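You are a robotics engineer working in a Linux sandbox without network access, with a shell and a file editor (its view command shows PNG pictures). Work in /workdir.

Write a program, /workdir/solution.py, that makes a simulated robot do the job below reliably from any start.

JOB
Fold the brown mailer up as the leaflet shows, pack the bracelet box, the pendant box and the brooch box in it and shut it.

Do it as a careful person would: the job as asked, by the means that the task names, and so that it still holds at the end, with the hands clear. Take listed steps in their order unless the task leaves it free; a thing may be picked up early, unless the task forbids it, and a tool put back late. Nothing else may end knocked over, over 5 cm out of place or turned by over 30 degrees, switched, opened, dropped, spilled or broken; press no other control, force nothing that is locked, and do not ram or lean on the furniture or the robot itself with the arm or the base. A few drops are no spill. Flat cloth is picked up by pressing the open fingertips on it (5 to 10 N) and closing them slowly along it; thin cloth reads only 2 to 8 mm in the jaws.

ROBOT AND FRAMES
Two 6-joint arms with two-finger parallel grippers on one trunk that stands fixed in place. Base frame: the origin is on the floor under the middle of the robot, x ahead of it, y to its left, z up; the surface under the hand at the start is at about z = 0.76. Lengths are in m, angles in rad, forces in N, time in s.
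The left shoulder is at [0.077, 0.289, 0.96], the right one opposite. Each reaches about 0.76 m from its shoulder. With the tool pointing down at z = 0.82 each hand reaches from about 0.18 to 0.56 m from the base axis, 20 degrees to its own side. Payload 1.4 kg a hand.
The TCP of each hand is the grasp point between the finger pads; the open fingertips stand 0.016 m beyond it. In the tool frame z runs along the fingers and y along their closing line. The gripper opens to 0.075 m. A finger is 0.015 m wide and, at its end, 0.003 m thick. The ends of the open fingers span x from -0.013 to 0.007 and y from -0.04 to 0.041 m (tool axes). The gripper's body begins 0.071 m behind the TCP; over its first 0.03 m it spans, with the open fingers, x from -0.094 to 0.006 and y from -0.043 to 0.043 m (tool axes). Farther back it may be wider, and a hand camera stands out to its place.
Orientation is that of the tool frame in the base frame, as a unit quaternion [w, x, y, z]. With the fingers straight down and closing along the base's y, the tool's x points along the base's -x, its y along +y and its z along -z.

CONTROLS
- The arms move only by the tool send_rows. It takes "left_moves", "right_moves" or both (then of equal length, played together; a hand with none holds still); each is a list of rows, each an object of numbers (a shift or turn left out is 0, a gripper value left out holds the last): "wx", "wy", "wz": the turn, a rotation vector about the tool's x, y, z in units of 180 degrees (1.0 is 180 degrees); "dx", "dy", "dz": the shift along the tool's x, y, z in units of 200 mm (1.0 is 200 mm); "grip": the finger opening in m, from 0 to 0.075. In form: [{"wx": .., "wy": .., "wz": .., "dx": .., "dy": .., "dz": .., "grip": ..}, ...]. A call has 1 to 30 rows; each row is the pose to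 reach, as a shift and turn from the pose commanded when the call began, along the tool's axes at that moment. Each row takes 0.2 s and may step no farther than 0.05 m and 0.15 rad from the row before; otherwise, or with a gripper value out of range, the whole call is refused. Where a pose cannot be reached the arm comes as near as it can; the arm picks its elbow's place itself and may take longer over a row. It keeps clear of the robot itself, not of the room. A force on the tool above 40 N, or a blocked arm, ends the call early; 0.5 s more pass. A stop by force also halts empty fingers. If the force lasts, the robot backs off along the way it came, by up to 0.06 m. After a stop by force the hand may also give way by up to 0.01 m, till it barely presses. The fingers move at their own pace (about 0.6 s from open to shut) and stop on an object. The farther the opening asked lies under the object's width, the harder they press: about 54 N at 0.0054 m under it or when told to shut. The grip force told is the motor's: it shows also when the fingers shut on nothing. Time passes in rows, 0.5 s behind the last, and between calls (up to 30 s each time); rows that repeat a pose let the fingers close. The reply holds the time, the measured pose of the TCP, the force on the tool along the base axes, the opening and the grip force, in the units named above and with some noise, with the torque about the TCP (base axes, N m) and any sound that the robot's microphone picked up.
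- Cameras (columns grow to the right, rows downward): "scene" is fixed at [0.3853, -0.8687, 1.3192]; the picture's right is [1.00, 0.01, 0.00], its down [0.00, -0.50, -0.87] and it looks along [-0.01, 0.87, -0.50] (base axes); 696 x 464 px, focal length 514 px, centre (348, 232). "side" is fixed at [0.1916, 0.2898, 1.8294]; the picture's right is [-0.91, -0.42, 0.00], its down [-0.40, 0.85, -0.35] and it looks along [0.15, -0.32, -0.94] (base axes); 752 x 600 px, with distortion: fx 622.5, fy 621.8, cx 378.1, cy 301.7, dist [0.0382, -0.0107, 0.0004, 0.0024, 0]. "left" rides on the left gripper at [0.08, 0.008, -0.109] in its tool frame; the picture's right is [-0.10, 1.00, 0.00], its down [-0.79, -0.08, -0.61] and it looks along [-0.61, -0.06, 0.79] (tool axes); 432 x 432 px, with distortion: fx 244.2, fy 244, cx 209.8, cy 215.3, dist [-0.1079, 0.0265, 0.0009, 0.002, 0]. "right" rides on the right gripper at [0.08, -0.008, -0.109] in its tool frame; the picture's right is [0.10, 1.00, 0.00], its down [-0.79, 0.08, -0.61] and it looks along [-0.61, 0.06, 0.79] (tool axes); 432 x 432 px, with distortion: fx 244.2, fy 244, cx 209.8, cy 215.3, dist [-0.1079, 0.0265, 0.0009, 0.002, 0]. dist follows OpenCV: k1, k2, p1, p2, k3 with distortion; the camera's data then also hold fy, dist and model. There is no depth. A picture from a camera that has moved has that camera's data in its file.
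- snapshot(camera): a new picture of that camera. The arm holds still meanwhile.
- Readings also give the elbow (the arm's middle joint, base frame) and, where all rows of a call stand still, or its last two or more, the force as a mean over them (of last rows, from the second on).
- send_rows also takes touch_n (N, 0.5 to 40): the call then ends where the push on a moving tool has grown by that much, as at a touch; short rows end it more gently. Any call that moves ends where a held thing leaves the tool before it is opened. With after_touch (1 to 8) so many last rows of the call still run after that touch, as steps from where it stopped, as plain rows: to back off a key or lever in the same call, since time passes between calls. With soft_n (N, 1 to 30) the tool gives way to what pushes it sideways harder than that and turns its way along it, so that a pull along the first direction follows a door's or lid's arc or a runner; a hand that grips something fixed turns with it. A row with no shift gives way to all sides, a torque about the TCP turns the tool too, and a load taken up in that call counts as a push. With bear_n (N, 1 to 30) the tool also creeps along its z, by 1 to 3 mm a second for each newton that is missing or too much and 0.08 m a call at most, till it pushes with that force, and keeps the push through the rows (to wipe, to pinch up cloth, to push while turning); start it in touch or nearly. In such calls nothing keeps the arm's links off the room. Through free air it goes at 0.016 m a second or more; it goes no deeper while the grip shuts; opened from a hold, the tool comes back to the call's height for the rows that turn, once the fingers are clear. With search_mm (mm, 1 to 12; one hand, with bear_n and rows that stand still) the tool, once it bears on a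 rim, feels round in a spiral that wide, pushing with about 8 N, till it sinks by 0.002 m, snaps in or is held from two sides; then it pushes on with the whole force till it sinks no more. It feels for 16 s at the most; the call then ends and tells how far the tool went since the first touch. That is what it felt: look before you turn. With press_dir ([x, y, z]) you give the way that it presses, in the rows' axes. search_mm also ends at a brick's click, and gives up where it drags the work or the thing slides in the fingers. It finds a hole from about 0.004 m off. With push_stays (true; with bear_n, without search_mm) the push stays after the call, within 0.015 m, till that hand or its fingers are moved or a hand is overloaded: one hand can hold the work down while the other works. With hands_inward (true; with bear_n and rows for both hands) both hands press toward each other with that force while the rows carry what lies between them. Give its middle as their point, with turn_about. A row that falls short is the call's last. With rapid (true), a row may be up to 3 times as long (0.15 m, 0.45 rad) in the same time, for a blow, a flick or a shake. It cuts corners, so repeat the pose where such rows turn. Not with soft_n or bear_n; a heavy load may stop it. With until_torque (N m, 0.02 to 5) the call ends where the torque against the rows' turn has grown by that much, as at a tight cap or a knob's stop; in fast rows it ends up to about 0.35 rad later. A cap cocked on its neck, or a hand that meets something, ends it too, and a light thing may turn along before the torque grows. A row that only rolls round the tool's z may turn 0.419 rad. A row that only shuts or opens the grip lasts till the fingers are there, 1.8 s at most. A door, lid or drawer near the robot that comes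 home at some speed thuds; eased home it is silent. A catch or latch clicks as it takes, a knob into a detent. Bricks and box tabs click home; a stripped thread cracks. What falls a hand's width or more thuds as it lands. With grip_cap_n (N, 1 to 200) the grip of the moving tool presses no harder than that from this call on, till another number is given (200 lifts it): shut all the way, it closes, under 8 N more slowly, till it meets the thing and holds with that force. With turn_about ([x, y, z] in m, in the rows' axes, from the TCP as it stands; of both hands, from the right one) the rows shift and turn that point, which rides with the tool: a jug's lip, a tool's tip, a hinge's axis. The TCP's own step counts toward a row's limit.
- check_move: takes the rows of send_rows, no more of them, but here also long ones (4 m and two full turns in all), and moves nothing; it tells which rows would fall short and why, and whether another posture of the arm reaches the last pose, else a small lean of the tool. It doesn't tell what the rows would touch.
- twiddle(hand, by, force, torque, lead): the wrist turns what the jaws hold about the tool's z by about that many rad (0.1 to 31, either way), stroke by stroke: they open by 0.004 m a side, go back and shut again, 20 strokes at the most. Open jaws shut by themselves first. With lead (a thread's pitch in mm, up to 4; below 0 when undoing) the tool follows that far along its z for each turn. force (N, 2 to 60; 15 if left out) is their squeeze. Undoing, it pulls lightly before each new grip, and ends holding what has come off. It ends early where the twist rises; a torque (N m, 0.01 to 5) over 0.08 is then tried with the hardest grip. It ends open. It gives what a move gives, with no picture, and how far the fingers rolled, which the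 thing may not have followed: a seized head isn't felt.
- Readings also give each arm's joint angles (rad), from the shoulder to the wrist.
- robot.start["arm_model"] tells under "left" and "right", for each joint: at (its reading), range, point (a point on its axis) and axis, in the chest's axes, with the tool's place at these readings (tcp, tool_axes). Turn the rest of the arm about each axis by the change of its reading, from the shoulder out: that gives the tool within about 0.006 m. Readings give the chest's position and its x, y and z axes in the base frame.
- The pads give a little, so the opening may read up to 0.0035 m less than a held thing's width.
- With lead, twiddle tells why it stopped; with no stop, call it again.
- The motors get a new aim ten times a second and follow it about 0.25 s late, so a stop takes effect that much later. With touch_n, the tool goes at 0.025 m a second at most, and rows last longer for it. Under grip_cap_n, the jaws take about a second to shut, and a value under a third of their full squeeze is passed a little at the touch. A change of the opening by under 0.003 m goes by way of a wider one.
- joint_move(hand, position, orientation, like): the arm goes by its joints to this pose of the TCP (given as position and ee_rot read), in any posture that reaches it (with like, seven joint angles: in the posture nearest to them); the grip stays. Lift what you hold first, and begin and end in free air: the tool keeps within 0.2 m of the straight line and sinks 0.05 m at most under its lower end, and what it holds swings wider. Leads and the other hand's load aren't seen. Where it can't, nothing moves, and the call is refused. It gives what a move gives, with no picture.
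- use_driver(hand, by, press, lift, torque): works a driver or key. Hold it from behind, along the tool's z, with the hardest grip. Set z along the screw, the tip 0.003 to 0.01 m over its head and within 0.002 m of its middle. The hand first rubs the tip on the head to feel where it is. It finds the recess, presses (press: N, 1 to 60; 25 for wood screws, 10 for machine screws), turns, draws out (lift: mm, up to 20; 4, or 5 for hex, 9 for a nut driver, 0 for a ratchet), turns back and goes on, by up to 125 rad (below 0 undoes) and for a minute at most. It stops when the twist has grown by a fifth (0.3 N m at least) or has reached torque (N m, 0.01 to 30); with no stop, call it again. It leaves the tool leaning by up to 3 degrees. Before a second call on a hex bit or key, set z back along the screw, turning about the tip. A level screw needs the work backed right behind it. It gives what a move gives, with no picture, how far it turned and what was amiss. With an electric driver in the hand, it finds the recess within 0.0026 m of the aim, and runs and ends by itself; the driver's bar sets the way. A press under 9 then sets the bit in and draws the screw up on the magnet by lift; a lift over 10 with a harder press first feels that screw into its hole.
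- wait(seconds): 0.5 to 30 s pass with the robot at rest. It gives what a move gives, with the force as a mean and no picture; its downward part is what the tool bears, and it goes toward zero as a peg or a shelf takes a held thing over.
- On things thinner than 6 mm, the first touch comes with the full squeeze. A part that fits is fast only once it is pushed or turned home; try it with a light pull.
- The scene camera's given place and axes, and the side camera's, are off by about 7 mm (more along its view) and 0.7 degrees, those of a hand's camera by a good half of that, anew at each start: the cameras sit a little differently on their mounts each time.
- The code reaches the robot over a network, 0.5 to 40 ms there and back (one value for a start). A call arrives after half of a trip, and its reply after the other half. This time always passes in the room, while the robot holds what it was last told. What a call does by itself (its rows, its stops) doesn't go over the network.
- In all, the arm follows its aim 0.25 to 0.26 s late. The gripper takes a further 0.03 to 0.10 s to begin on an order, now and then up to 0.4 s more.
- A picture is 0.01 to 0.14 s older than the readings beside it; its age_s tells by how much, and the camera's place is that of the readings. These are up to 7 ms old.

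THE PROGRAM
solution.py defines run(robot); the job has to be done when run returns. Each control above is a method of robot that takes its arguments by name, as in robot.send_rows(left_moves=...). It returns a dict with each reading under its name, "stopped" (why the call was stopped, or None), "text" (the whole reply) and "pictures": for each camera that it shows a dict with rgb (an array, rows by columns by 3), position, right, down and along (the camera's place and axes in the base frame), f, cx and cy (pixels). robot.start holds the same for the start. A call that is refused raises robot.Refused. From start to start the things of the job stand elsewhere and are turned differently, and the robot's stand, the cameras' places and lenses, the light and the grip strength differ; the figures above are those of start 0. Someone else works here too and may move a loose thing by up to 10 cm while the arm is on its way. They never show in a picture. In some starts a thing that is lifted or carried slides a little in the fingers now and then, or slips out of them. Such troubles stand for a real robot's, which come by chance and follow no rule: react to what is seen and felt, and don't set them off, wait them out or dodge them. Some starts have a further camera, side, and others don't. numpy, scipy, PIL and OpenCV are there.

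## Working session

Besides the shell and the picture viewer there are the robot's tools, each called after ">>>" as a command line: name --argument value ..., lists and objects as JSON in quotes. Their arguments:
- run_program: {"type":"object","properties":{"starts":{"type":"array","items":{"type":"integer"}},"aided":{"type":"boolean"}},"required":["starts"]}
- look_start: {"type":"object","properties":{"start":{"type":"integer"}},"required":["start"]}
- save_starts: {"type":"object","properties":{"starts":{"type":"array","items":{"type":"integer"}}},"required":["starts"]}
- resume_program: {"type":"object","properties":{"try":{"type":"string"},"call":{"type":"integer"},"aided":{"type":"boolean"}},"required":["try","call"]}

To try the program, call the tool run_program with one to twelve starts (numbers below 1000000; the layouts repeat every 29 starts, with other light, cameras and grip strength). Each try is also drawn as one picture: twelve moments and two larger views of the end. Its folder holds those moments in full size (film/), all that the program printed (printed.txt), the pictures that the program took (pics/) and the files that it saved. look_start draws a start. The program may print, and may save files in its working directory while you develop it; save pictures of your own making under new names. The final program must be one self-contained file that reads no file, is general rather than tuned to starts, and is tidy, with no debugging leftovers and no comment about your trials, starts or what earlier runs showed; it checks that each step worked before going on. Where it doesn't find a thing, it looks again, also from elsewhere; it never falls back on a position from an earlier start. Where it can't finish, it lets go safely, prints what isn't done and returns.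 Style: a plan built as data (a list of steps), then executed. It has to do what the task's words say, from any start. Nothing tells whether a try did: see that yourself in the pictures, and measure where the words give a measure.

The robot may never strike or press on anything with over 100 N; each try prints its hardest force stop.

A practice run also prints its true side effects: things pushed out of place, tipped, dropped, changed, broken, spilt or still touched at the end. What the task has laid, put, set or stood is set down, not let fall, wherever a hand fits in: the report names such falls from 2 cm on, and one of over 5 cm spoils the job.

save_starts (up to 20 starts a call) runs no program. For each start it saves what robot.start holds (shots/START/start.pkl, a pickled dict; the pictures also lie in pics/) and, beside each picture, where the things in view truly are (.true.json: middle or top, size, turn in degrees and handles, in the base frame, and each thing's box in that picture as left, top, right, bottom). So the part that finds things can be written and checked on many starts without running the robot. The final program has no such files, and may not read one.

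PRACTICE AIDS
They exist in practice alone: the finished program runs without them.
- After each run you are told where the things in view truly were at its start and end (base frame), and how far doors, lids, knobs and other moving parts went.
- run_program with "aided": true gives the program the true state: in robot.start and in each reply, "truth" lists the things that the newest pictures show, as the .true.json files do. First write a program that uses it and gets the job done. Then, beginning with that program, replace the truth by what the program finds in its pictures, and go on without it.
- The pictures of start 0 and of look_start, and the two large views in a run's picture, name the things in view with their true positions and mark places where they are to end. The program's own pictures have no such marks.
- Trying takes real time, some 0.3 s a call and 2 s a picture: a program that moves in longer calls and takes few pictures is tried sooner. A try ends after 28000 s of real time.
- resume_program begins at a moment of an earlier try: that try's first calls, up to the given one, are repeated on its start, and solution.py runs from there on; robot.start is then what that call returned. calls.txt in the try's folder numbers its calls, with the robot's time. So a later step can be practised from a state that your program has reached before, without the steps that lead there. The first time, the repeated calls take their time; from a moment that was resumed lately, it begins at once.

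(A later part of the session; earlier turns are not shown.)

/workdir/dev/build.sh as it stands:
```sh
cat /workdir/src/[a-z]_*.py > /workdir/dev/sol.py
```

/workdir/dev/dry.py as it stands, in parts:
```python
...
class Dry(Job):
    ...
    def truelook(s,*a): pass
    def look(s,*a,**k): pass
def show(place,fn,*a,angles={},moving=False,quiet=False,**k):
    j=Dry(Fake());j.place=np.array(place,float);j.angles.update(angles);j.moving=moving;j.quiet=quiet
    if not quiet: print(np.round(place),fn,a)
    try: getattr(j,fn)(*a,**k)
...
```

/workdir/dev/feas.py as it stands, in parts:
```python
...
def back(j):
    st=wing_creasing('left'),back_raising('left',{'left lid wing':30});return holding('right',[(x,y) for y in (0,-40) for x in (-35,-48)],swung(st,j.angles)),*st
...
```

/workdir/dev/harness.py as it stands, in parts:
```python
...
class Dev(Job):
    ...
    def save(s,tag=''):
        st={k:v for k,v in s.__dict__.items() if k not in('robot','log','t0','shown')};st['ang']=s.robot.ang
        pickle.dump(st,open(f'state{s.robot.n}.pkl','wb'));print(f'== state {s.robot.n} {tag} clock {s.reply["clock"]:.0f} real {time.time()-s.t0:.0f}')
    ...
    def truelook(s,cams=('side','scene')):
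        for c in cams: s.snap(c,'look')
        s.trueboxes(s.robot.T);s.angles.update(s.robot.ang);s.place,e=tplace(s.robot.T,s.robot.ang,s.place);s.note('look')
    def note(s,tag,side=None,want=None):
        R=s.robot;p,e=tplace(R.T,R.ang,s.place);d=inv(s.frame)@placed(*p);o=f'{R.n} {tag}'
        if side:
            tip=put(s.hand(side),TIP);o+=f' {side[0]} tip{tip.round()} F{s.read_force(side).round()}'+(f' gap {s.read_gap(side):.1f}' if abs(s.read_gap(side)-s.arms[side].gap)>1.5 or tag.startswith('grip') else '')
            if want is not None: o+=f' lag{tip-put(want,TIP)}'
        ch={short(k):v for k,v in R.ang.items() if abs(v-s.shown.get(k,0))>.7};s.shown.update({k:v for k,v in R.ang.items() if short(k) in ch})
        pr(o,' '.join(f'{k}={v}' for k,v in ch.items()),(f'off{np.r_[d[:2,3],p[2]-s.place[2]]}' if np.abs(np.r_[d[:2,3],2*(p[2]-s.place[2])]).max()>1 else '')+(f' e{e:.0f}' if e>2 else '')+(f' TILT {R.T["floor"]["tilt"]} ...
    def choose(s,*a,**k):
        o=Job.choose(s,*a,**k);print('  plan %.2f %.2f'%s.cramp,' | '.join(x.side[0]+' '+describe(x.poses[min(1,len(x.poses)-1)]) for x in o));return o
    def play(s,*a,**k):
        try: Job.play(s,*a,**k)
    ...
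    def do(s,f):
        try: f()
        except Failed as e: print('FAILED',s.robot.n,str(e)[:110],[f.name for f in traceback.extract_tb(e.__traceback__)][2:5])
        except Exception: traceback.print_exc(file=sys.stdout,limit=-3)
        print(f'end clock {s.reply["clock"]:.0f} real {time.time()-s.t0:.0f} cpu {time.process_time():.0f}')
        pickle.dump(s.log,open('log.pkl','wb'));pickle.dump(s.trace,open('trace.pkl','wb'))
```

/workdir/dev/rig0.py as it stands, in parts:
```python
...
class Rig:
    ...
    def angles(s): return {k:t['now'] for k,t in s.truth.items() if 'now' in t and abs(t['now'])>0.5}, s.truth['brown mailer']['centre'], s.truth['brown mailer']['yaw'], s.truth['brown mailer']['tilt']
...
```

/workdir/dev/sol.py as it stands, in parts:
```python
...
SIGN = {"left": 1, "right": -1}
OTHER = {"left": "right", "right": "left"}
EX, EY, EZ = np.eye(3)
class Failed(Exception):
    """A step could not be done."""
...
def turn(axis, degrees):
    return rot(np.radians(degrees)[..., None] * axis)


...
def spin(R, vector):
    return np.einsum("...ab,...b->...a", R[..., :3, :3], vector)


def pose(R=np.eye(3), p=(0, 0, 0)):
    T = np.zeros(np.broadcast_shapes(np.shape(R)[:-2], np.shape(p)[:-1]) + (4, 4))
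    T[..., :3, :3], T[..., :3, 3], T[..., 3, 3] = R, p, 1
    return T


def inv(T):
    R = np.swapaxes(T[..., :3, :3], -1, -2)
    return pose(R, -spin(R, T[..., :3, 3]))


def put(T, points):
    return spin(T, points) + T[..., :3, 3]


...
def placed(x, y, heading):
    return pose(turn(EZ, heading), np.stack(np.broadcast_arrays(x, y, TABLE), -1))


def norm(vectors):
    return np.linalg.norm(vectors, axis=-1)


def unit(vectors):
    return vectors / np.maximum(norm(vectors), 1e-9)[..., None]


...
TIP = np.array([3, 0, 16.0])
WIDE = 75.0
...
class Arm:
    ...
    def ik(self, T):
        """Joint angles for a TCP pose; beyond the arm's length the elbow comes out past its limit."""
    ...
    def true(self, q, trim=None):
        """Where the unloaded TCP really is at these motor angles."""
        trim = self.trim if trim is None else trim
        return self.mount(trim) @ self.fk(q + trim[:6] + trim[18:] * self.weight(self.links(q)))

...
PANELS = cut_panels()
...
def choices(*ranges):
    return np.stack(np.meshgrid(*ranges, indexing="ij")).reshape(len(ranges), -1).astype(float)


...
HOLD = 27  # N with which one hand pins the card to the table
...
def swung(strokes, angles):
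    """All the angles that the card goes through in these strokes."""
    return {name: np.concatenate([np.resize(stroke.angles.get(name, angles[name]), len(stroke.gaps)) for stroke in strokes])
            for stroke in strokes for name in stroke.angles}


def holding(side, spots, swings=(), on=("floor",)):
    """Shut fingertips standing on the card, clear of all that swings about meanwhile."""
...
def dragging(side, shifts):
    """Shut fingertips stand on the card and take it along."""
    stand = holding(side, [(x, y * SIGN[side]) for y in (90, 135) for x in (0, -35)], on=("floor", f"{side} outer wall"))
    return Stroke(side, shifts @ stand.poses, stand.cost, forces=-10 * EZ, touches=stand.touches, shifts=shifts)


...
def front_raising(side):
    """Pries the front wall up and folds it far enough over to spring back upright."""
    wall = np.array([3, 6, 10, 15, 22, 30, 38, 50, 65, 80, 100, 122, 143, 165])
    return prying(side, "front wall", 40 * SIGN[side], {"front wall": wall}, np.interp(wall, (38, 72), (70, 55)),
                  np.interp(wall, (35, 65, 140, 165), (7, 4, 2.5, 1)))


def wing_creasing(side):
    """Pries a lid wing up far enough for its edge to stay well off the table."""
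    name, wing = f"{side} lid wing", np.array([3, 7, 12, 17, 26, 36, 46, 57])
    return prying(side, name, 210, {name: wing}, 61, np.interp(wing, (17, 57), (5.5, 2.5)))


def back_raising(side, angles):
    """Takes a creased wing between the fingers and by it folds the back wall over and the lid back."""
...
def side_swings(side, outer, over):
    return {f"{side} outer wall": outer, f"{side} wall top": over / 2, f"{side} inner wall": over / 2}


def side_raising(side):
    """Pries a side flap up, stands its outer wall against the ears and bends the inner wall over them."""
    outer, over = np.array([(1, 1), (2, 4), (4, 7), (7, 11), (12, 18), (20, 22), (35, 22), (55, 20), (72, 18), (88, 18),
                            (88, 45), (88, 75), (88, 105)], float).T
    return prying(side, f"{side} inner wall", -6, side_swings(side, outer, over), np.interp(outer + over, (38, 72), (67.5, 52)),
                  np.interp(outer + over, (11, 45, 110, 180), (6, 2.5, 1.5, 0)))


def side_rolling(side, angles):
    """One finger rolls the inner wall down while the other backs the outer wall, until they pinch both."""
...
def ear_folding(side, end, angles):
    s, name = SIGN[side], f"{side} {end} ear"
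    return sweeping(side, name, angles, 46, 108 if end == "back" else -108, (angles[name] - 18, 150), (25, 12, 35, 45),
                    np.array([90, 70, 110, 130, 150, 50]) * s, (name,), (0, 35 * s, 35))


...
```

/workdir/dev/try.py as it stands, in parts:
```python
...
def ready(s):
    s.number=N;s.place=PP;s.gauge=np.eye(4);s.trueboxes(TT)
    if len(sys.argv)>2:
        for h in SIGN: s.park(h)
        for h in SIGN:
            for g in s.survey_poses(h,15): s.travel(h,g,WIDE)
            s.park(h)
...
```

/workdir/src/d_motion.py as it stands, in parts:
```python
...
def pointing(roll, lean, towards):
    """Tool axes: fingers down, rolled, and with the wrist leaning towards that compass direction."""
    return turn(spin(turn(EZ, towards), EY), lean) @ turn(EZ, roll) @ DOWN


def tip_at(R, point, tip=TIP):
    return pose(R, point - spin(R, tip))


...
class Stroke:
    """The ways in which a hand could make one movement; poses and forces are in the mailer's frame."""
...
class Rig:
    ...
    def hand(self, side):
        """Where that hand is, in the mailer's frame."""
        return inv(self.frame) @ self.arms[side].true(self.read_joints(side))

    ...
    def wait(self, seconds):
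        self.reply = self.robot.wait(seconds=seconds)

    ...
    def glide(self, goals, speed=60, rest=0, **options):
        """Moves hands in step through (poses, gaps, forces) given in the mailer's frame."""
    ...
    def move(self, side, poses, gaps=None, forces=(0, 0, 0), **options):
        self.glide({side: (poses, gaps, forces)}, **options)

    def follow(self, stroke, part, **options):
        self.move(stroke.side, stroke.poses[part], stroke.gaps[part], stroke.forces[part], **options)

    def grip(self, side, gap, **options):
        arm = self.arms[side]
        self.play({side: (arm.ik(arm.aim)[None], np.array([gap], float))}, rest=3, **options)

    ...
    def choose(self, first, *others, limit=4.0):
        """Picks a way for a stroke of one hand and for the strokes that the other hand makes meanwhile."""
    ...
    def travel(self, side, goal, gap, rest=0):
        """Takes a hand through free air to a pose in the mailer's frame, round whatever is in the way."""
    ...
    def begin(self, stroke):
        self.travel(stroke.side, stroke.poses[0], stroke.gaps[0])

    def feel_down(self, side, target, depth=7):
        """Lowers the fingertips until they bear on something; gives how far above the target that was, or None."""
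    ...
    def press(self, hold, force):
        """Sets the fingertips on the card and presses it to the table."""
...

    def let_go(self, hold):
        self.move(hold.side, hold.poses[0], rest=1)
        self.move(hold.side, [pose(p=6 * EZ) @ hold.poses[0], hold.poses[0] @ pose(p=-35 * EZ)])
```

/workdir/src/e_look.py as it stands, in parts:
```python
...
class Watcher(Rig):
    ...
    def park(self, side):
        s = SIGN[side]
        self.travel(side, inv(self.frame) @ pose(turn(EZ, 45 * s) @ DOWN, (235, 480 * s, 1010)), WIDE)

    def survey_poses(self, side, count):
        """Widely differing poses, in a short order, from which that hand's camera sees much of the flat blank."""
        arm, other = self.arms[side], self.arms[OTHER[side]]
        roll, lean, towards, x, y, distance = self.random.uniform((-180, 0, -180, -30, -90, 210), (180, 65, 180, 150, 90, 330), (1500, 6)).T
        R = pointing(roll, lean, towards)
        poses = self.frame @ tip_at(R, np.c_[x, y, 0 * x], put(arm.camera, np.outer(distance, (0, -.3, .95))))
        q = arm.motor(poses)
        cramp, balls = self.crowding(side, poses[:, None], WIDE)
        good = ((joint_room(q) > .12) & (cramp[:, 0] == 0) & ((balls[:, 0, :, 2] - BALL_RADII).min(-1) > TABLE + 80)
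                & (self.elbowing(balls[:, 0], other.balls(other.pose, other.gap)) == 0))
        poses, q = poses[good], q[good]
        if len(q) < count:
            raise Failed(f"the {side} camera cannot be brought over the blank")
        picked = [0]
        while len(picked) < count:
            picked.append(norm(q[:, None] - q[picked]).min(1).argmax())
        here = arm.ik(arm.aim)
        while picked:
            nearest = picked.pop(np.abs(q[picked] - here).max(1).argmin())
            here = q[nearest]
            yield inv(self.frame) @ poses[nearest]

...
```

```bash
cd /workdir; python3 - <<'E'
p='src/d_motion.py';s=open(p).read()
s=s.replace("""        self.move(hold.side, hold.poses[0], rest=1)
        self.move(hold.side, [pose(p=6 * EZ) @ hold.poses[0], hold.poses[0] @ pose(p=-35 * EZ)])
""","""        self.glide({hold.side: (hold.poses[-1], None, (0, 0, 0)) for hold in holds}, rest=1)
        self.glide({hold.side: ([pose(p=6 * EZ) @ hold.poses[-1], hold.poses[-1] @ pose(p=-35 * EZ)], None, (0, 0, 0))
                    for hold in holds})
""").replace("def let_go(self, hold):","def let_go(self, *holds):")
open(p,'w').write(s)
p='src/e_look.py';s=open(p).read()
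s=s.replace("""    def survey_poses(""",'''    def stand_by(self, side):
        """Takes a hand to where it is out of the way and its camera sees the mailer."""
        bearing, distance = choices(SIGN[side] * np.arange(60, 161, 10), (250, 290))
        poses = tip_at(pointing(bearing - 180, 10, bearing), spin(turn(EZ, bearing), np.outer(distance, EX)) + 190 * EZ)
        stroke, = self.choose(Stroke(side, poses[:, None], ((np.abs(bearing) - 115) / 40) ** 2 + distance / 200, WIDE))
        self.travel(side, stroke.poses[0], WIDE, rest=2)

    def survey_poses(''')
open(p,'w').write(s)
p='dev/harness.py';s=open(p).read()
s=s.replace("    def note(s,tag",'''    def look(s,*a,**k):
        for h in SIGN: s.stand_by(h)
        s.truelook(('left','right','scene'))
    def note(s,tag''').replace("o=Job.choose(s,*a,**k);print(","o=Job.choose(s,*a,**k)\n        if sys._getframe(1).f_code.co_name!='stand_by': print(").replace(" for x in o));return o"," for x in o))\n        return o")
open(p,'w').write(s)
E
cat > src/g_job.py <<'E'
# ---------------------------------------------------------------- the job

class Job(Watcher):
    def note(self, *a): pass

    def peek(self, *a): pass

    def trace_follow(self, stroke, cuts, **options):
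        for first, last in zip(cuts, [*cuts[1:], None]):
            self.follow(stroke, slice(first, last), **options)
            self.note(f"m{last}", stroke.side, stroke.poses[first:last][-1])

    def drag(self, station):
        way = station - self.place
        way /= max(1, norm(way[:2]) / 150, abs(way[2]) / 35)
        shifts = inv(self.frame) @ placed(*(self.place + np.outer(np.linspace(0, 1, 6), way)).T)
        holds = self.choose(*(dragging(side, shifts) for side in SIGN))
        for hold in holds:
            self.press(hold, 10)
            hold.forces = hold.forces[0] + 4.2 * unit(np.gradient(put(hold.poses, TIP), axis=0))
        self.glide({hold.side: (hold.poses, None, hold.forces) for hold in holds}, rest=2)
        self.let_go(*holds)
        self.place = self.place + way
        self.note("dragged")

    def catch_edge(self, stroke):
        """Lifts an edge a little and lets it go: it then stands just proud enough for the finger to get under it."""
        self.begin(stroke)
        height = self.feel_down(stroke.side, stroke.poses[1], 9)
        stroke = replace(stroke, poses=pose(p=(-4 if height is None else height) * EZ) @ stroke.poses)
        raised = pose(p=6 * EZ) @ stroke.poses
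        self.follow(stroke, slice(1, 4), speed=20)
        self.move(stroke.side, raised[3], forces=stroke.forces[4], speed=20)
        self.note(f"nick {height or -9:.1f}", stroke.side, raised[3])
        self.move(stroke.side, [raised[1], stroke.poses[1]], speed=20)
        self.follow(stroke, slice(1, 4), speed=20)
        return stroke

    def pry(self, stroke):
        """Gets under an edge and follows the stroke up to a moment at which the card still holds the finger back."""
        side, arm = stroke.side, self.arms[stroke.side]
        for attempt in range(5):
            caught = self.catch_edge(stroke)
            self.follow(caught, slice(4, 8), speed=30, rest=1)
            self.note("pry", side, caught.poses[7])
            ahead, free = put(np.array([self.hand(side), inv(self.frame) @ arm.true(arm.ik(arm.aim))]), TIP) - put(caught.poses[7], TIP)
            if ahead @ free < .55 * free @ free:
                return caught
            self.move(side, pose(p=15 * EZ) @ caught.poses[[7, 0]])
        raise Failed("the edge slips off the finger")

    def sweep(self, stroke, dwell=5):
        self.begin(stroke)
        self.follow(stroke, slice(1, None))
        self.wait(dwell)
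        self.note("top", stroke.side, stroke.poses[-1])
        self.move(stroke.side, stroke.poses[:6:-1])

    def back_wall(self, side="left"):
        name = f"{side} lid wing"
        strokes = wing_creasing(side), back_raising(side, {name: 30})
        spots = [(x, y * SIGN[side]) for y in (0, -40) for x in (-35, -48)]
        hold, pry, lift = self.choose(holding(OTHER[side], spots, swung(strokes, self.angles)), *strokes)
        self.press(hold, HOLD)
        caught = self.pry(pry)
        self.follow(caught, slice(8, None), speed=40, rest=10)
        self.note("creased", side, caught.poses[-1])
        self.move(side, [caught.poses[9], pose(p=20 * PANELS[name].out) @ caught.poses[9], pose(p=20 * PANELS[name].out + 25 * EZ) @ caught.poses[9]])
        self.angles[name] = 30
        self.note("off")
        self.begin(lift)
        self.trace_follow(replace(lift, poses=lift.poses[:7], gaps=lift.gaps[:7], forces=lift.forces[:7], shifts=pose()), (1, 3, 5), speed=50)
        self.grip(side, 0)
        self.note("grip", side, lift.poses[7])
        self.follow(lift, slice(8, 12), speed=40)
        self.wait(5)
        self.note("top", side, lift.poses[11])
        self.follow(lift, slice(12, 15), speed=50, rest=8)
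        self.note("back", side, lift.poses[14])
        self.follow(lift, slice(15, None))
        self.note("off")
        self.let_go(hold)
        self.angles.update({"back wall": 90, "lid": -20, name: 0})

    def front_wall(self, side="left"):
        pry = front_raising(side)
        spots = [(x, y * SIGN[side]) for y in (-20, -50) for x in (20, 35)]
        hold, pry = self.choose(holding(OTHER[side], spots, pry.angles), pry)
        self.press(hold, HOLD)
        caught = self.pry(pry)
        self.follow(caught, slice(8, None), speed=40)
        self.wait(5)
        self.note("top", side, caught.poses[-1])
        self.move(side, [*caught.poses[:12:-1], pose(p=30 * EZ) @ caught.poses[13]])
        self.note("off")
        self.let_go(hold)
        self.angles["front wall"] = 92

    def ears(self, side):
        s = SIGN[side]
        sweeps = [ear_folding(side, end, self.angles) for end in ("back", "front")]
        hold, *sweeps = self.choose(holding(OTHER[side], [(x, -145 * s) for x in (0, -20)], on=(f"{OTHER[side]} outer wall",)), *sweeps)
        self.press(hold, 20)
        for sweep in sweeps:
            self.sweep(sweep, 4)
            self.move(side, pose(p=(0, 15 * s, 45)) @ sweep.poses[7])
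            self.note("off")
            self.angles.update(dict.fromkeys(sweep.angles, 88))
        self.let_go(hold)

    def side_wall(self, side):
        s = SIGN[side]
        strokes = side_raising(side), side_rolling(side, side_swings(side, 35, 45))
        spots = [(x, -y * s) for y in (30, 55, 75) for x in (0, -20)]
        hold, pry, _ = self.choose(holding(OTHER[side], spots, swung(strokes, self.angles)), *strokes)
        self.press(hold, 25)
        caught = self.pry(pry)
        self.trace_follow(caught, (8, 11, 14), speed=50)
        self.wait(4)
        self.move(side, caught.poses[:9:-1])
        self.truelook(())
        roll, = self.choose(side_rolling(side, self.angles))
        self.begin(roll)
        self.trace_follow(roll, (1, 5, 8, 11), speed=40)
        self.grip(side, 6)
        self.note("grip", side, roll.poses[-1])
        self.wait(2)
        self.grip(side, 30)
        self.note("open", side)
        self.move(side, pose(p=65 * EZ) @ roll.poses[-1])
        self.truelook(())
        self.let_go(hold)
E
sh dev/build.sh
cat > solution.py <<'E'
import sys; sys.path.insert(0,'/workdir/dev')
from harness import *
def run(robot):
    j=Dev(robot)
    def go(st):
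        for _ in range(3):
            w=st-j.place
            if norm(w[:2])<18 and abs(w[2])<4: return
            j.drag(np.array(st,float));j.look()
    def f():
        j.ready()
        for h in SIGN: j.park(h)
        go((370,180,25))
        j.back_wall();j.look();j.save('back')
        go((410,160,5))
        j.front_wall();j.look();j.save('front')
        for h in SIGN: j.ears(h);j.look()
        j.save('ears')
        for h in SIGN: j.side_wall(h);j.look();j.save('side')
    j.do(f)
E
python3 dev/try.py 7 | cut -c1-200
```

```text
  plan 0.00 0.09 l r7 l15 t67 @[-27 109   3] | r r-38 l15 t-113 @[ -5 -70   3]
  plan 0.00 0.05 l r2 l0 t-180 @[-3 96  3] | r r-43 l15 t162 @[  2 -84   3]
  plan 0.00 0.28 r r90 l28 t-160 @[-48   0   4] | l r-0 l6 t90 @[207 140   3] | l r-0 l60 t90 @[210 145  29]
== state 64 back clock 123 real 6
  plan 0.00 0.09 l r41 l15 t-164 @[12 83  3] | r r41 l15 t-144 @[ -1 -97   3]
  plan 0.18 1.29 r r135 l40 t-80 @[ 20 -50   4] | l r89 l12 t121 @[-119   31    4]
== state 102 front clock 205 real 9
  plan 0.00 0.19 r r90 l0 t-180 @[   0 -145    3] | l r90 l35 t110 @[ 84 148  43] | l r90 l25 t90 @[-82 148  43]
  plan 0.00 0.19 l r90 l0 t-180 @[  0 145   3] | r r120 l35 t-110 @[  84 -148   43] | r r-60 l25 t-90 @[ -82 -148   43]
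== state 144 ears clock 303 real 12
  plan 0.00 0.65 r r-45 l15 t-120 @[-20 -30   3] | l r1 l12 t149 @[ -3 236   3] | l r1 l18 t147 @[ -3 223  73]
FAILED 161 there is no room for the hands ['side_wall', 'choose', 'choose']
end clock 344 real 14 cpu 13
 robot time 344
```

>>> run_program --starts '[0,5,7,14,24,28]' --aided true

```text
start 0: the program ran to its end; ended at 121 s after 74 calls; force stops 1, the hardest at 40 N; side effects: sample mailer is still touched; sample mailer left dust is still touched; picture: runs/035_start0/film.png
truly, at the start (base frame, m): brown mailer middle [0.397, 0.096, 0.761], turned -93.0 degrees; bracelet box middle [0.285, -0.262, 0.769], turned -148.0 degrees; brown mailer inside top [0.401, 0.095, 0.763], turned -93.0 degrees; pendant box middle [0.448, -0.231, 0.769], turned 4.0 degrees; brooch box middle [0.523, -0.143, 0.769], turned -72.0 degrees; brown mailer front wall middle [0.295, 0.1, 0.761], turned to 0.0 degrees (shut 90.0, open 0.0); brown mailer left front ear middle [0.303, 0.235, 0.761], turned to -0.0 degrees (shut 90.0, open 0.0); brown mailer right front ear middle [0.29, -0.034, 0.761], turned to -0.0 degrees (shut 90.0, open 0.0); brown mailer left outer wall middle [0.404, 0.239, 0.761], turned to 0.0 degrees (shut 90.0, open 0.0); brown mailer right outer wall middle [0.39, -0.048, 0.761], turned to 0.0 degrees (shut 90.0, open 0.0); brown mailer right inner wall middle [0.386, -0.125, 0.761], turned to 0.0 degrees (shut 90.0, open 0.0); brown mailer back wall middle [0.499, 0.091, 0.761], turned to -0.0 degrees (shut 90.0, open 0.0); brown mailer left wall top middle [0.406, 0.278, 0.761], turned to 0.0 degrees (shut 90.0, open 0.0); brown mailer right wall top middle [0.388, -0.087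, 0.761], turned to 0.0 degrees (shut 90.0, open 0.0); brown mailer left back ear middle [0.504, 0.226, 0.761], turned to 0.0 degrees (shut 90.0, open 0.0); brown mailer right back ear middle [0.491, -0.044, 0.761], turned to 0.0 degrees (shut 90.0, open 0.0)
truly, at the end (base frame, m): brown mailer middle [0.378, 0.175, 0.761], turned -69.0 degrees; bracelet box middle [0.285, -0.262, 0.769], turned -148.0 degrees; brown mailer inside top [0.382, 0.176, 0.763], turned -69.0 degrees; pendant box middle [0.448, -0.231, 0.769], turned 4.0 degrees; brooch box middle [0.523, -0.143, 0.769], turned -72.0 degrees; brown mailer left lid wing middle [0.523, 0.364, 0.762], turned to -0.0 degrees (shut 90.0, open 0.0); brown mailer front wall middle [0.284, 0.138, 0.762], turned to 0.2 degrees (shut 90.0, open 0.0); brown mailer left back ear middle [0.423, 0.337, 0.762], turned to 0.0 degrees (shut 90.0, open 0.0); brown mailer lid middle [0.567, 0.249, 0.762], turned to -0.0 degrees (shut 90.0, open 0.0); brown mailer right front ear middle [0.334, 0.013, 0.762], turned to 0.1 degrees (shut 90.0, open 0.0); brown mailer left front ear middle [0.236, 0.264, 0.762], turned to 0.0 degrees (shut 90.0, open 0.0); brown mailer right outer wall middle [0.431, 0.041, 0.762], turned to 0.0 degrees (shut 90.0, open 0.0); brown mailer left outer wall middle [0.326, 0.309, 0.762], turned to 0.1 degrees (shut 90.0, open 0.0); brown mailer back wall middle [0.474, 0.212, 0.762], turned to 0.0 degrees (shut 90.0, open 0.0); brown mailer tuck flap middle [0.657, 0.284, 0.762], turned to 0.0 degrees (shut 90.0, open 0.0); brown mailer right wall top middle [0.445, 0.005, 0.762], turned to -0.0 degrees (shut 90.0, open 0.0)
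truly, parts that move: brown mailer front wall turns from 90 (shut) to 0 (open) degrees: 0 at the start, 0 to 0.2 on the way, 0.2 at the end; brown mailer left front ear turns from 90 (shut) to 0 (open) degrees: -0 at the start, -0 to -0 on the way, 0 at the end; brown mailer right front ear turns from 90 (shut) to 0 (open) degrees: -0 at the start, -0 to 0.1 on the way, 0.1 at the end; brown mailer left outer wall turns from 90 (shut) to 0 (open) degrees: 0 at the start, 0 to 0.1 on the way, 0.1 at the end; brown mailer right outer wall turns from 90 (shut) to 0 (open) degrees: 0 at the start, 0 to 0 on the way, 0 at the end; brown mailer right inner wall turns from 90 (shut) to 0 (open) degrees: 0 at the start, 0 to 0 on the way, 0 at the end; brown mailer back wall turns from 90 (shut) to 0 (open) degrees: -0 at the start, -0 to -0 on the way, 0 at the end; brown mailer left wall top turns from 90 (shut) to 0 (open) degrees: 0 at the start, 0 to 0 on the way, -0 at the end

start 5: the program ran to its end; ended at 163 s after 100 calls; force stops 1, the hardest at 40 N; side effects: sample mailer is still touched; sample mailer left dust is still touched; picture: runs/035_start5/film.png
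truly, at the start (base frame, m): brown mailer middle [0.383, 0.129, 0.761], turned -98.0 degrees; bracelet box middle [0.332, -0.202, 0.769], turned 156.0 degrees; brown mailer inside top [0.387, 0.128, 0.763], turned -98.0 degrees; pendant box middle [0.534, -0.173, 0.769], turned -10.0 degrees; brooch box middle [0.64, -0.115, 0.769], turned -15.0 degrees; brown mailer right front ear middle [0.264, 0.009, 0.761], turned to -0.0 degrees (shut 90.0, open 0.0); brown mailer front wall middle [0.282, 0.143, 0.761], turned to 0.0 degrees (shut 90.0, open 0.0); brown mailer right outer wall middle [0.363, -0.014, 0.761], turned to 0.0 degrees (shut 90.0, open 0.0); brown mailer right wall top middle [0.357, -0.052, 0.761], turned to 0.0 degrees (shut 90.0, open 0.0); brown mailer right inner wall middle [0.352, -0.09, 0.761], turned to 0.0 degrees (shut 90.0, open 0.0); brown mailer left front ear middle [0.302, 0.277, 0.761], turned to -0.0 degrees (shut 90.0, open 0.0); brown mailer right back ear middle [0.464, -0.019, 0.761], turned to 0.0 degrees (shut 90.0, open 0.0); brown mailer back wall middle [0.484, 0.115, 0.761], turned to -0.0 degrees (shut 90.0, open 0.0); brown mailer left outer wall middle [0.403, 0.272, 0.761], turned to 0.0 degrees (shut 90.0, open 0.0); brown mailer left wall top middle [0.408, 0.31, 0.761], turned to 0.0 degrees (shut 90.0, open 0.0); brown mailer left back ear middle [0.501, 0.249, 0.761], turned to 0.0 degrees (shut 90.0, open 0.0)
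truly, at the end (base frame, m): brown mailer middle [0.368, 0.168, 0.762], turned -79.0 degrees; bracelet box middle [0.332, -0.202, 0.769], turned 156.0 degrees; brown mailer inside top [0.371, 0.169, 0.764], turned -79.0 degrees; pendant box middle [0.534, -0.173, 0.769], turned -10.0 degrees; brooch box middle [0.64, -0.115, 0.769], turned -15.0 degrees; brown mailer left lid wing middle [0.414, 0.301, 0.899], turned to 25.3 degrees (shut 90.0, open 0.0); brown mailer front wall middle [0.268, 0.148, 0.762], turned to 1.1 degrees (shut 90.0, open 0.0); brown mailer left back ear middle [0.413, 0.315, 0.797], turned to 0.0 degrees (shut 90.0, open 0.0); brown mailer back wall middle [0.44, 0.182, 0.798], turned to 78.1 degrees (shut 90.0, open 0.0); brown mailer left front ear middle [0.243, 0.281, 0.762], turned to 0.1 degrees (shut 90.0, open 0.0); brown mailer right front ear middle [0.295, 0.016, 0.762], turned to 0.4 degrees (shut 90.0, open 0.0); brown mailer left outer wall middle [0.34, 0.309, 0.762], turned to 0.1 degrees (shut 90.0, open 0.0); brown mailer right outer wall middle [0.395, 0.027, 0.762], turned to 0.2 degrees (shut 90.0, open 0.0); brown mailer lid middle [0.449, 0.184, 0.898], turned to 9.2 degrees (shut 90.0, open 0.0); brown mailer left wall top middle [0.332, 0.347, 0.762], turned to -0.0 degrees (shut 90.0, open 0.0); brown mailer left inner wall middle [0.325, 0.385, 0.763], turned to -0.0 degrees (shut 90.0, open 0.0)
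truly, parts that move: brown mailer right front ear turns from 90 (shut) to 0 (open) degrees: -0 at the start, -0 to 0.4 on the way, 0.4 at the end; brown mailer front wall turns from 90 (shut) to 0 (open) degrees: 0 at the start, 0 to 1.2 on the way, 1.1 at the end; brown mailer right outer wall turns from 90 (shut) to 0 (open) degrees: 0 at the start, 0 to 0.2 on the way, 0.2 at the end; brown mailer right wall top turns from 90 (shut) to 0 (open) degrees: 0 at the start, -0.1 to 0 on the way, -0.1 at the end; brown mailer right inner wall turns from 90 (shut) to 0 (open) degrees: 0 at the start, 0 to 0 on the way, -0 at the end; brown mailer left front ear turns from 90 (shut) to 0 (open) degrees: -0 at the start, -0 to 0.1 on the way, 0.1 at the end; brown mailer right back ear turns from 90 (shut) to 0 (open) degrees: 0 at the start, 0 to 0.1 on the way, 0 at the end; brown mailer back wall turns from 90 (shut) to 0 (open) degrees: -0 at the start, -0 to 78.1 on the way, 78.1 at the end

start 7: the program ran to its end; ended at 157 s after 92 calls; force stops 0; side effects: sample mailer is still touched; picture: runs/035_start7/film.png
truly, at the start (base frame, m): brown mailer middle [0.423, 0.034, 0.761], turned -109.0 degrees; bracelet box middle [0.39, -0.381, 0.769], turned -99.0 degrees; brown mailer inside top [0.427, 0.033, 0.763], turned -109.0 degrees; pendant box middle [0.591, -0.266, 0.769], turned 63.0 degrees; brooch box middle [0.476, -0.246, 0.769], turned 68.0 degrees; brown mailer front wall middle [0.327, 0.067, 0.761], turned to 0.0 degrees (shut 90.0, open 0.0); brown mailer right front ear middle [0.285, -0.062, 0.761], turned to -0.0 degrees (shut 90.0, open 0.0); brown mailer right outer wall middle [0.378, -0.102, 0.761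], turned to 0.0 degrees (shut 90.0, open 0.0); brown mailer right wall top middle [0.365, -0.139, 0.761], turned to 0.0 degrees (shut 90.0, open 0.0); brown mailer left front ear middle [0.371, 0.194, 0.761], turned to -0.0 degrees (shut 90.0, open 0.0); brown mailer right inner wall middle [0.353, -0.175, 0.761], turned to 0.0 degrees (shut 90.0, open 0.0); brown mailer left outer wall middle [0.469, 0.171, 0.761], turned to 0.0 degrees (shut 90.0, open 0.0); brown mailer back wall middle [0.52, 0.002, 0.761], turned to -0.0 degrees (shut 90.0, open 0.0); brown mailer right back ear middle [0.476, -0.126, 0.761], turned to 0.0 degrees (shut 90.0, open 0.0); brown mailer left wall top middle [0.481, 0.208, 0.761], turned to 0.0 degrees (shut 90.0, open 0.0); brown mailer left back ear middle [0.562, 0.13, 0.761], turned to 0.0 degrees (shut 90.0, open 0.0)
truly, at the end (base frame, m): brown mailer middle [0.373, 0.173, 0.761], turned -75.0 degrees; bracelet box middle [0.39, -0.381, 0.769], turned -99.0 degrees; brown mailer inside top [0.377, 0.174, 0.763], turned -75.0 degrees; pendant box middle [0.591, -0.266, 0.769], turned 63.0 degrees; brooch box middle [0.476, -0.246, 0.769], turned 68.0 degrees; brown mailer front wall middle [0.275, 0.147, 0.762], turned to 0.9 degrees (shut 90.0, open 0.0); brown mailer left lid wing middle [0.537, 0.344, 0.773], turned to 22.6 degrees (shut 90.0, open 0.0); brown mailer left back ear middle [0.435, 0.33, 0.762], turned to 0.2 degrees (shut 90.0, open 0.0); brown mailer left front ear middle [0.24, 0.277, 0.762], turned to 0.2 degrees (shut 90.0, open 0.0); brown mailer right front ear middle [0.311, 0.017, 0.762], turned to 0.3 degrees (shut 90.0, open 0.0); brown mailer left outer wall middle [0.335, 0.312, 0.762], turned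 to 0.0 degrees (shut 90.0, open 0.0); brown mailer right outer wall middle [0.41, 0.034, 0.762], turned to 0.3 degrees (shut 90.0, open 0.0); brown mailer back wall middle [0.471, 0.2, 0.762], turned to 1.0 degrees (shut 90.0, open 0.0); brown mailer lid middle [0.568, 0.226, 0.763], turned to -1.1 degrees (shut 90.0, open 0.0); brown mailer left wall top middle [0.325, 0.35, 0.762], turned to -0.1 degrees (shut 90.0, open 0.0); brown mailer right wall top middle [0.42, -0.003, 0.762], turned to -0.0 degrees (shut 90.0, open 0.0)
truly, parts that move: brown mailer front wall turns from 90 (shut) to 0 (open) degrees: 0 at the start, 0 to 0.9 on the way, 0.9 at the end; brown mailer right front ear turns from 90 (shut) to 0 (open) degrees: -0 at the start, -0 to 0.3 on the way, 0.3 at the end; brown mailer right outer wall turns from 90 (shut) to 0 (open) degrees: 0 at the start, 0 to 0.3 on the way, 0.3 at the end; brown mailer right wall top turns from 90 (shut) to 0 (open) degrees: 0 at the start, 0 to 0 on the way, -0 at the end; brown mailer left front ear turns from 90 (shut) to 0 (open) degrees: -0 at the start, -0 to 0.2 on the way, 0.2 at the end; brown mailer right inner wall turns from 90 (shut) to 0 (open) degrees: 0 at the start, 0 to 0 on the way, 0 at the end; brown mailer left outer wall turns from 90 (shut) to 0 (open) degrees: 0 at the start, 0 to 0 on the way, 0 at the end; brown mailer back wall turns from 90 (shut) to 0 (open) degrees: -0 at the start, -0 to 2.5 on the way, 1 at the end
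/workdir/dev/harness.py:13: RuntimeWarning: invalid value encountered in arccos
  z=T[:3,2];lean=np.degrees(np.arccos(-z[2]));tw=compass(-z);R=turn(spin(turn(EZ,tw),EY),-lean)@T[:3,:3]

start 14: the program ran to its end; ended at 161 s after 89 calls; force stops 0; side effects: sample mailer is still touched; picture: runs/035_start14/film.png
truly, at the start (base frame, m): brown mailer middle [0.409, 0.1, 0.761], turned -107.0 degrees; bracelet box middle [0.433, -0.267, 0.769], turned -108.0 degrees; brown mailer inside top [0.413, 0.098, 0.763], turned -107.0 degrees; pendant box middle [0.613, -0.197, 0.769], turned 84.0 degrees; brooch box middle [0.736, -0.108, 0.769], turned 119.0 degrees; brown mailer right inner wall middle [0.345, -0.112, 0.761], turned to 0.0 degrees (shut 90.0, open 0.0); brown mailer right front ear middle [0.273, -0.001, 0.761], turned to -0.0 degrees (shut 90.0, open 0.0); brown mailer front wall middle [0.311, 0.129, 0.761], turned to 0.0 degrees (shut 90.0, open 0.0); brown mailer right wall top middle [0.356, -0.075, 0.761], turned to 0.0 degrees (shut 90.0, open 0.0); brown mailer right outer wall middle [0.367, -0.038, 0.761], turned to 0.0 degrees (shut 90.0, open 0.0); brown mailer right back ear middle [0.466, -0.059, 0.761], turned to 0.0 degrees (shut 90.0, open 0.0); brown mailer left front ear middle [0.351, 0.258, 0.761], turned to -0.0 degrees (shut 90.0, open 0.0); brown mailer back wall middle [0.507, 0.07, 0.761], turned to -0.0 degrees (shut 90.0, open 0.0); brown mailer left outer wall middle [0.45, 0.237, 0.761], turned to 0.0 degrees (shut 90.0, open 0.0); brown mailer right lid wing middle [0.568, -0.078, 0.761], turned to 0.0 degrees (shut 90.0, open 0.0); brown mailer left wall top middle [0.462, 0.275, 0.761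], turned to 0.0 degrees (shut 90.0, open 0.0)
truly, at the end (base frame, m): brown mailer middle [0.372, 0.172, 0.761], turned -77.0 degrees; bracelet box middle [0.433, -0.267, 0.769], turned -108.0 degrees; brown mailer inside top [0.376, 0.173, 0.763], turned -77.0 degrees; pendant box middle [0.613, -0.197, 0.769], turned 84.0 degrees; brooch box middle [0.736, -0.108, 0.769], turned 119.0 degrees; brown mailer front wall middle [0.273, 0.149, 0.762], turned to 0.2 degrees (shut 90.0, open 0.0); brown mailer back wall middle [0.471, 0.194, 0.769], turned to 12.7 degrees (shut 90.0, open 0.0); brown mailer left outer wall middle [0.34, 0.312, 0.762], turned to 0.1 degrees (shut 90.0, open 0.0); brown mailer left front ear middle [0.243, 0.281, 0.762], turned to 0.0 degrees (shut 90.0, open 0.0); brown mailer left back ear middle [0.439, 0.326, 0.769], turned to 0.0 degrees (shut 90.0, open 0.0); brown mailer right outer wall middle [0.404, 0.031, 0.762], turned to 0.2 degrees (shut 90.0, open 0.0); brown mailer right front ear middle [0.304, 0.018, 0.762], turned to 0.0 degrees (shut 90.0, open 0.0); brown mailer left lid wing middle [0.538, 0.332, 0.804], turned to 33.1 degrees (shut 90.0, open 0.0); brown mailer left wall top middle [0.331, 0.35, 0.762], turned to -0.0 degrees (shut 90.0, open 0.0); brown mailer right wall top middle [0.413, -0.007, 0.762], turned to 0.0 degrees (shut 90.0, open 0.0); brown mailer right back ear middle [0.5, 0.062, 0.769], turned to 0.0 degrees (shut 90.0, open 0.0)
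truly, parts that move: brown mailer right inner wall turns from 90 (shut) to 0 (open) degrees: 0 at the start, 0 to 0 on the way, 0 at the end; brown mailer right front ear turns from 90 (shut) to 0 (open) degrees: -0 at the start, -0 to -0 on the way, 0 at the end; brown mailer front wall turns from 90 (shut) to 0 (open) degrees: 0 at the start, 0 to 0.2 on the way, 0.2 at the end; brown mailer right wall top turns from 90 (shut) to 0 (open) degrees: 0 at the start, 0 to 0 on the way, 0 at the end; brown mailer right outer wall turns from 90 (shut) to 0 (open) degrees: 0 at the start, 0 to 0.3 on the way, 0.2 at the end; brown mailer right back ear turns from 90 (shut) to 0 (open) degrees: 0 at the start, 0 to 0 on the way, 0 at the end; brown mailer left front ear turns from 90 (shut) to 0 (open) degrees: -0 at the start, -0 to 0.1 on the way, 0 at the end; brown mailer back wall turns from 90 (shut) to 0 (open) degrees: -0 at the start, -0 to 17.2 on the way, 12.7 at the end

start 24: the program ran to its end; ended at 87 s after 48 calls; force stops 0; side effects: sample mailer is still touched; sample mailer left dust is still touched; picture: runs/035_start24/film.png
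truly, at the start (base frame, m): brown mailer middle [0.396, 0.149, 0.761], turned -69.0 degrees; bracelet box middle [0.24, -0.19, 0.769], turned 79.0 degrees; brown mailer inside top [0.399, 0.151, 0.763], turned -69.0 degrees; pendant box middle [0.34, -0.249, 0.769], turned 52.0 degrees; brooch box middle [0.554, -0.144, 0.769], turned -35.0 degrees; brown mailer front wall middle [0.3, 0.114, 0.761], turned to 0.0 degrees (shut 90.0, open 0.0); brown mailer right front ear middle [0.349, -0.012, 0.761], turned to -0.0 degrees (shut 90.0, open 0.0); brown mailer left front ear middle [0.254, 0.241, 0.761], turned to -0.0 degrees (shut 90.0, open 0.0); brown mailer right outer wall middle [0.446, 0.015, 0.761], turned to 0.0 degrees (shut 90.0, open 0.0); brown mailer left outer wall middle [0.345, 0.284, 0.761], turned to 0.0 degrees (shut 90.0, open 0.0); brown mailer right wall top middle [0.46, -0.022, 0.761], turned to 0.0 degrees (shut 90.0, open 0.0); brown mailer left wall top middle [0.331, 0.321, 0.761], turned to 0.0 degrees (shut 90.0, open 0.0); brown mailer right inner wall middle [0.473, -0.058, 0.761], turned to 0.0 degrees (shut 90.0, open 0.0); brown mailer back wall middle [0.491, 0.185, 0.761], turned to -0.0 degrees (shut 90.0, open 0.0); brown mailer left inner wall middle [0.318, 0.357, 0.761], turned to 0.0 degrees (shut 90.0, open 0.0); brown mailer right back ear middle [0.537, 0.058, 0.761], turned to 0.0 degrees (shut 90.0, open 0.0)
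truly, at the end (base frame, m): brown mailer middle [0.384, 0.17, 0.769], turned -69.0 degrees; bracelet box middle [0.24, -0.19, 0.769], turned 79.0 degrees; brown mailer inside top [0.388, 0.171, 0.771], turned -69.0 degrees; pendant box middle [0.34, -0.249, 0.769], turned 52.0 degrees; brooch box middle [0.554, -0.144, 0.769], turned -35.0 degrees; brown mailer left lid wing middle [0.523, 0.346, 0.831], turned to 43.9 degrees (shut 90.0, open 0.0); brown mailer front wall middle [0.29, 0.134, 0.762], turned to 6.3 degrees (shut 90.0, open 0.0); brown mailer left back ear middle [0.43, 0.331, 0.785], turned to 0.0 degrees (shut 90.0, open 0.0); brown mailer left front ear middle [0.243, 0.261, 0.762], turned to 0.0 degrees (shut 90.0, open 0.0); brown mailer right front ear middle [0.338, 0.008, 0.762], turned to 0.1 degrees (shut 90.0, open 0.0); brown mailer left outer wall middle [0.334, 0.304, 0.769], turned to 0.1 degrees (shut 90.0, open 0.0); brown mailer back wall middle [0.479, 0.205, 0.785], turned to 7.7 degrees (shut 90.0, open 0.0); brown mailer right outer wall middle [0.435, 0.035, 0.769], turned to 0.3 degrees (shut 90.0, open 0.0); brown mailer lid middle [0.569, 0.239, 0.813], turned to 3.8 degrees (shut 90.0, open 0.0); brown mailer left wall top middle [0.32, 0.341, 0.769], turned to -0.0 degrees (shut 90.0, open 0.0); brown mailer tuck flap middle [0.655, 0.271, 0.843], turned to -0.0 degrees (shut 90.0, open 0.0)
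truly, parts that move: brown mailer front wall turns from 90 (shut) to 0 (open) degrees: 0 at the start, 0 to 6.4 on the way, 6.3 at the end; brown mailer right front ear turns from 90 (shut) to 0 (open) degrees: -0 at the start, -0 to 0.2 on the way, 0.1 at the end; brown mailer left front ear turns from 90 (shut) to 0 (open) degrees: -0 at the start, -0 to -0 on the way, 0 at the end; brown mailer right outer wall turns from 90 (shut) to 0 (open) degrees: 0 at the start, 0 to 0.3 on the way, 0.3 at the end; brown mailer left outer wall turns from 90 (shut) to 0 (open) degrees: 0 at the start, 0 to 0.1 on the way, 0.1 at the end; brown mailer right wall top turns from 90 (shut) to 0 (open) degrees: 0 at the start, 0 to 0 on the way, 0 at the end; brown mailer left wall top turns from 90 (shut) to 0 (open) degrees: 0 at the start, 0 to 0 on the way, -0 at the end; brown mailer right inner wall turns from 90 (shut) to 0 (open) degrees: 0 at the start, 0 to 0 on the way, 0 at the end

start 28: the program ran to its end; ended at 125 s after 73 calls; force stops 0; side effects: sample mailer is still touched; sample mailer left dust is still touched; picture: runs/035_start28/film.png
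truly, at the start (base frame, m): brown mailer middle [0.403, 0.072, 0.761], turned -84.0 degrees; bracelet box middle [0.328, -0.269, 0.769], turned -70.0 degrees; brown mailer inside top [0.407, 0.073, 0.763], turned -84.0 degrees; pendant box middle [0.602, -0.285, 0.769], turned 157.0 degrees; brooch box middle [0.596, -0.166, 0.769], turned 43.0 degrees; brown mailer front wall middle [0.302, 0.062, 0.761], turned to 0.0 degrees (shut 90.0, open 0.0); brown mailer right inner wall middle [0.427, -0.148, 0.761], turned to 0.0 degrees (shut 90.0, open 0.0); brown mailer right wall top middle [0.422, -0.109, 0.761], turned to 0.0 degrees (shut 90.0, open 0.0); brown mailer right front ear middle [0.317, -0.073, 0.761], turned to -0.0 degrees (shut 90.0, open 0.0); brown mailer left front ear middle [0.288, 0.196, 0.761], turned to -0.0 degrees (shut 90.0, open 0.0); brown mailer right outer wall middle [0.418, -0.071, 0.761], turned to 0.0 degrees (shut 90.0, open 0.0); brown mailer left outer wall middle [0.388, 0.216, 0.761], turned to 0.0 degrees (shut 90.0, open 0.0); brown mailer left wall top middle [0.384, 0.254, 0.761], turned to 0.0 degrees (shut 90.0, open 0.0); brown mailer back wall middle [0.505, 0.083, 0.761], turned to -0.0 degrees (shut 90.0, open 0.0); brown mailer right back ear middle [0.517, -0.051, 0.761], turned to 0.0 degrees (shut 90.0, open 0.0); brown mailer left inner wall middle [0.379, 0.292, 0.761], turned to 0.0 degrees (shut 90.0, open 0.0)
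truly, at the end (base frame, m): brown mailer middle [0.381, 0.174, 0.768], turned -70.0 degrees; bracelet box middle [0.328, -0.269, 0.769], turned -70.0 degrees; brown mailer inside top [0.384, 0.176, 0.77], turned -70.0 degrees; pendant box middle [0.602, -0.285, 0.769], turned 157.0 degrees; brooch box middle [0.596, -0.166, 0.769], turned 43.0 degrees; brown mailer left lid wing middle [0.52, 0.348, 0.833], turned to 45.7 degrees (shut 90.0, open 0.0); brown mailer front wall middle [0.285, 0.14, 0.762], turned to 5.3 degrees (shut 90.0, open 0.0); brown mailer left back ear middle [0.428, 0.335, 0.783], turned to 0.1 degrees (shut 90.0, open 0.0); brown mailer left front ear middle [0.24, 0.267, 0.762], turned to 0.0 degrees (shut 90.0, open 0.0); brown mailer left outer wall middle [0.332, 0.31, 0.768], turned to 0.0 degrees (shut 90.0, open 0.0); brown mailer right front ear middle [0.332, 0.013, 0.762], turned to 0.1 degrees (shut 90.0, open 0.0); brown mailer lid middle [0.565, 0.241, 0.815], turned to 5.4 degrees (shut 90.0, open 0.0); brown mailer back wall middle [0.475, 0.209, 0.783], turned to 9.5 degrees (shut 90.0, open 0.0); brown mailer right outer wall middle [0.43, 0.039, 0.768], turned to 0.0 degrees (shut 90.0, open 0.0); brown mailer tuck flap middle [0.65, 0.272, 0.848], turned to 0.0 degrees (shut 90.0, open 0.0); brown mailer left wall top middle [0.318, 0.346, 0.768], turned to -0.0 degrees (shut 90.0, open 0.0)
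truly, parts that move: brown mailer front wall turns from 90 (shut) to 0 (open) degrees: 0 at the start, 0 to 5.6 on the way, 5.3 at the end; brown mailer right inner wall turns from 90 (shut) to 0 (open) degrees: 0 at the start, 0 to 0 on the way, 0 at the end; brown mailer right wall top turns from 90 (shut) to 0 (open) degrees: 0 at the start, 0 to 0 on the way, -0 at the end; brown mailer right front ear turns from 90 (shut) to 0 (open) degrees: -0 at the start, -0 to 0.1 on the way, 0.1 at the end; brown mailer left front ear turns from 90 (shut) to 0 (open) degrees: -0 at the start, -0 to -0 on the way, 0 at the end; brown mailer right outer wall turns from 90 (shut) to 0 (open) degrees: 0 at the start, 0 to 0.1 on the way, 0 at the end; brown mailer left outer wall turns from 90 (shut) to 0 (open) degrees: 0 at the start, 0 to 0 on the way, 0 at the end; brown mailer left wall top turns from 90 (shut) to 0 (open) degrees: 0 at the start, 0 to 0 on the way, -0 at the end
```

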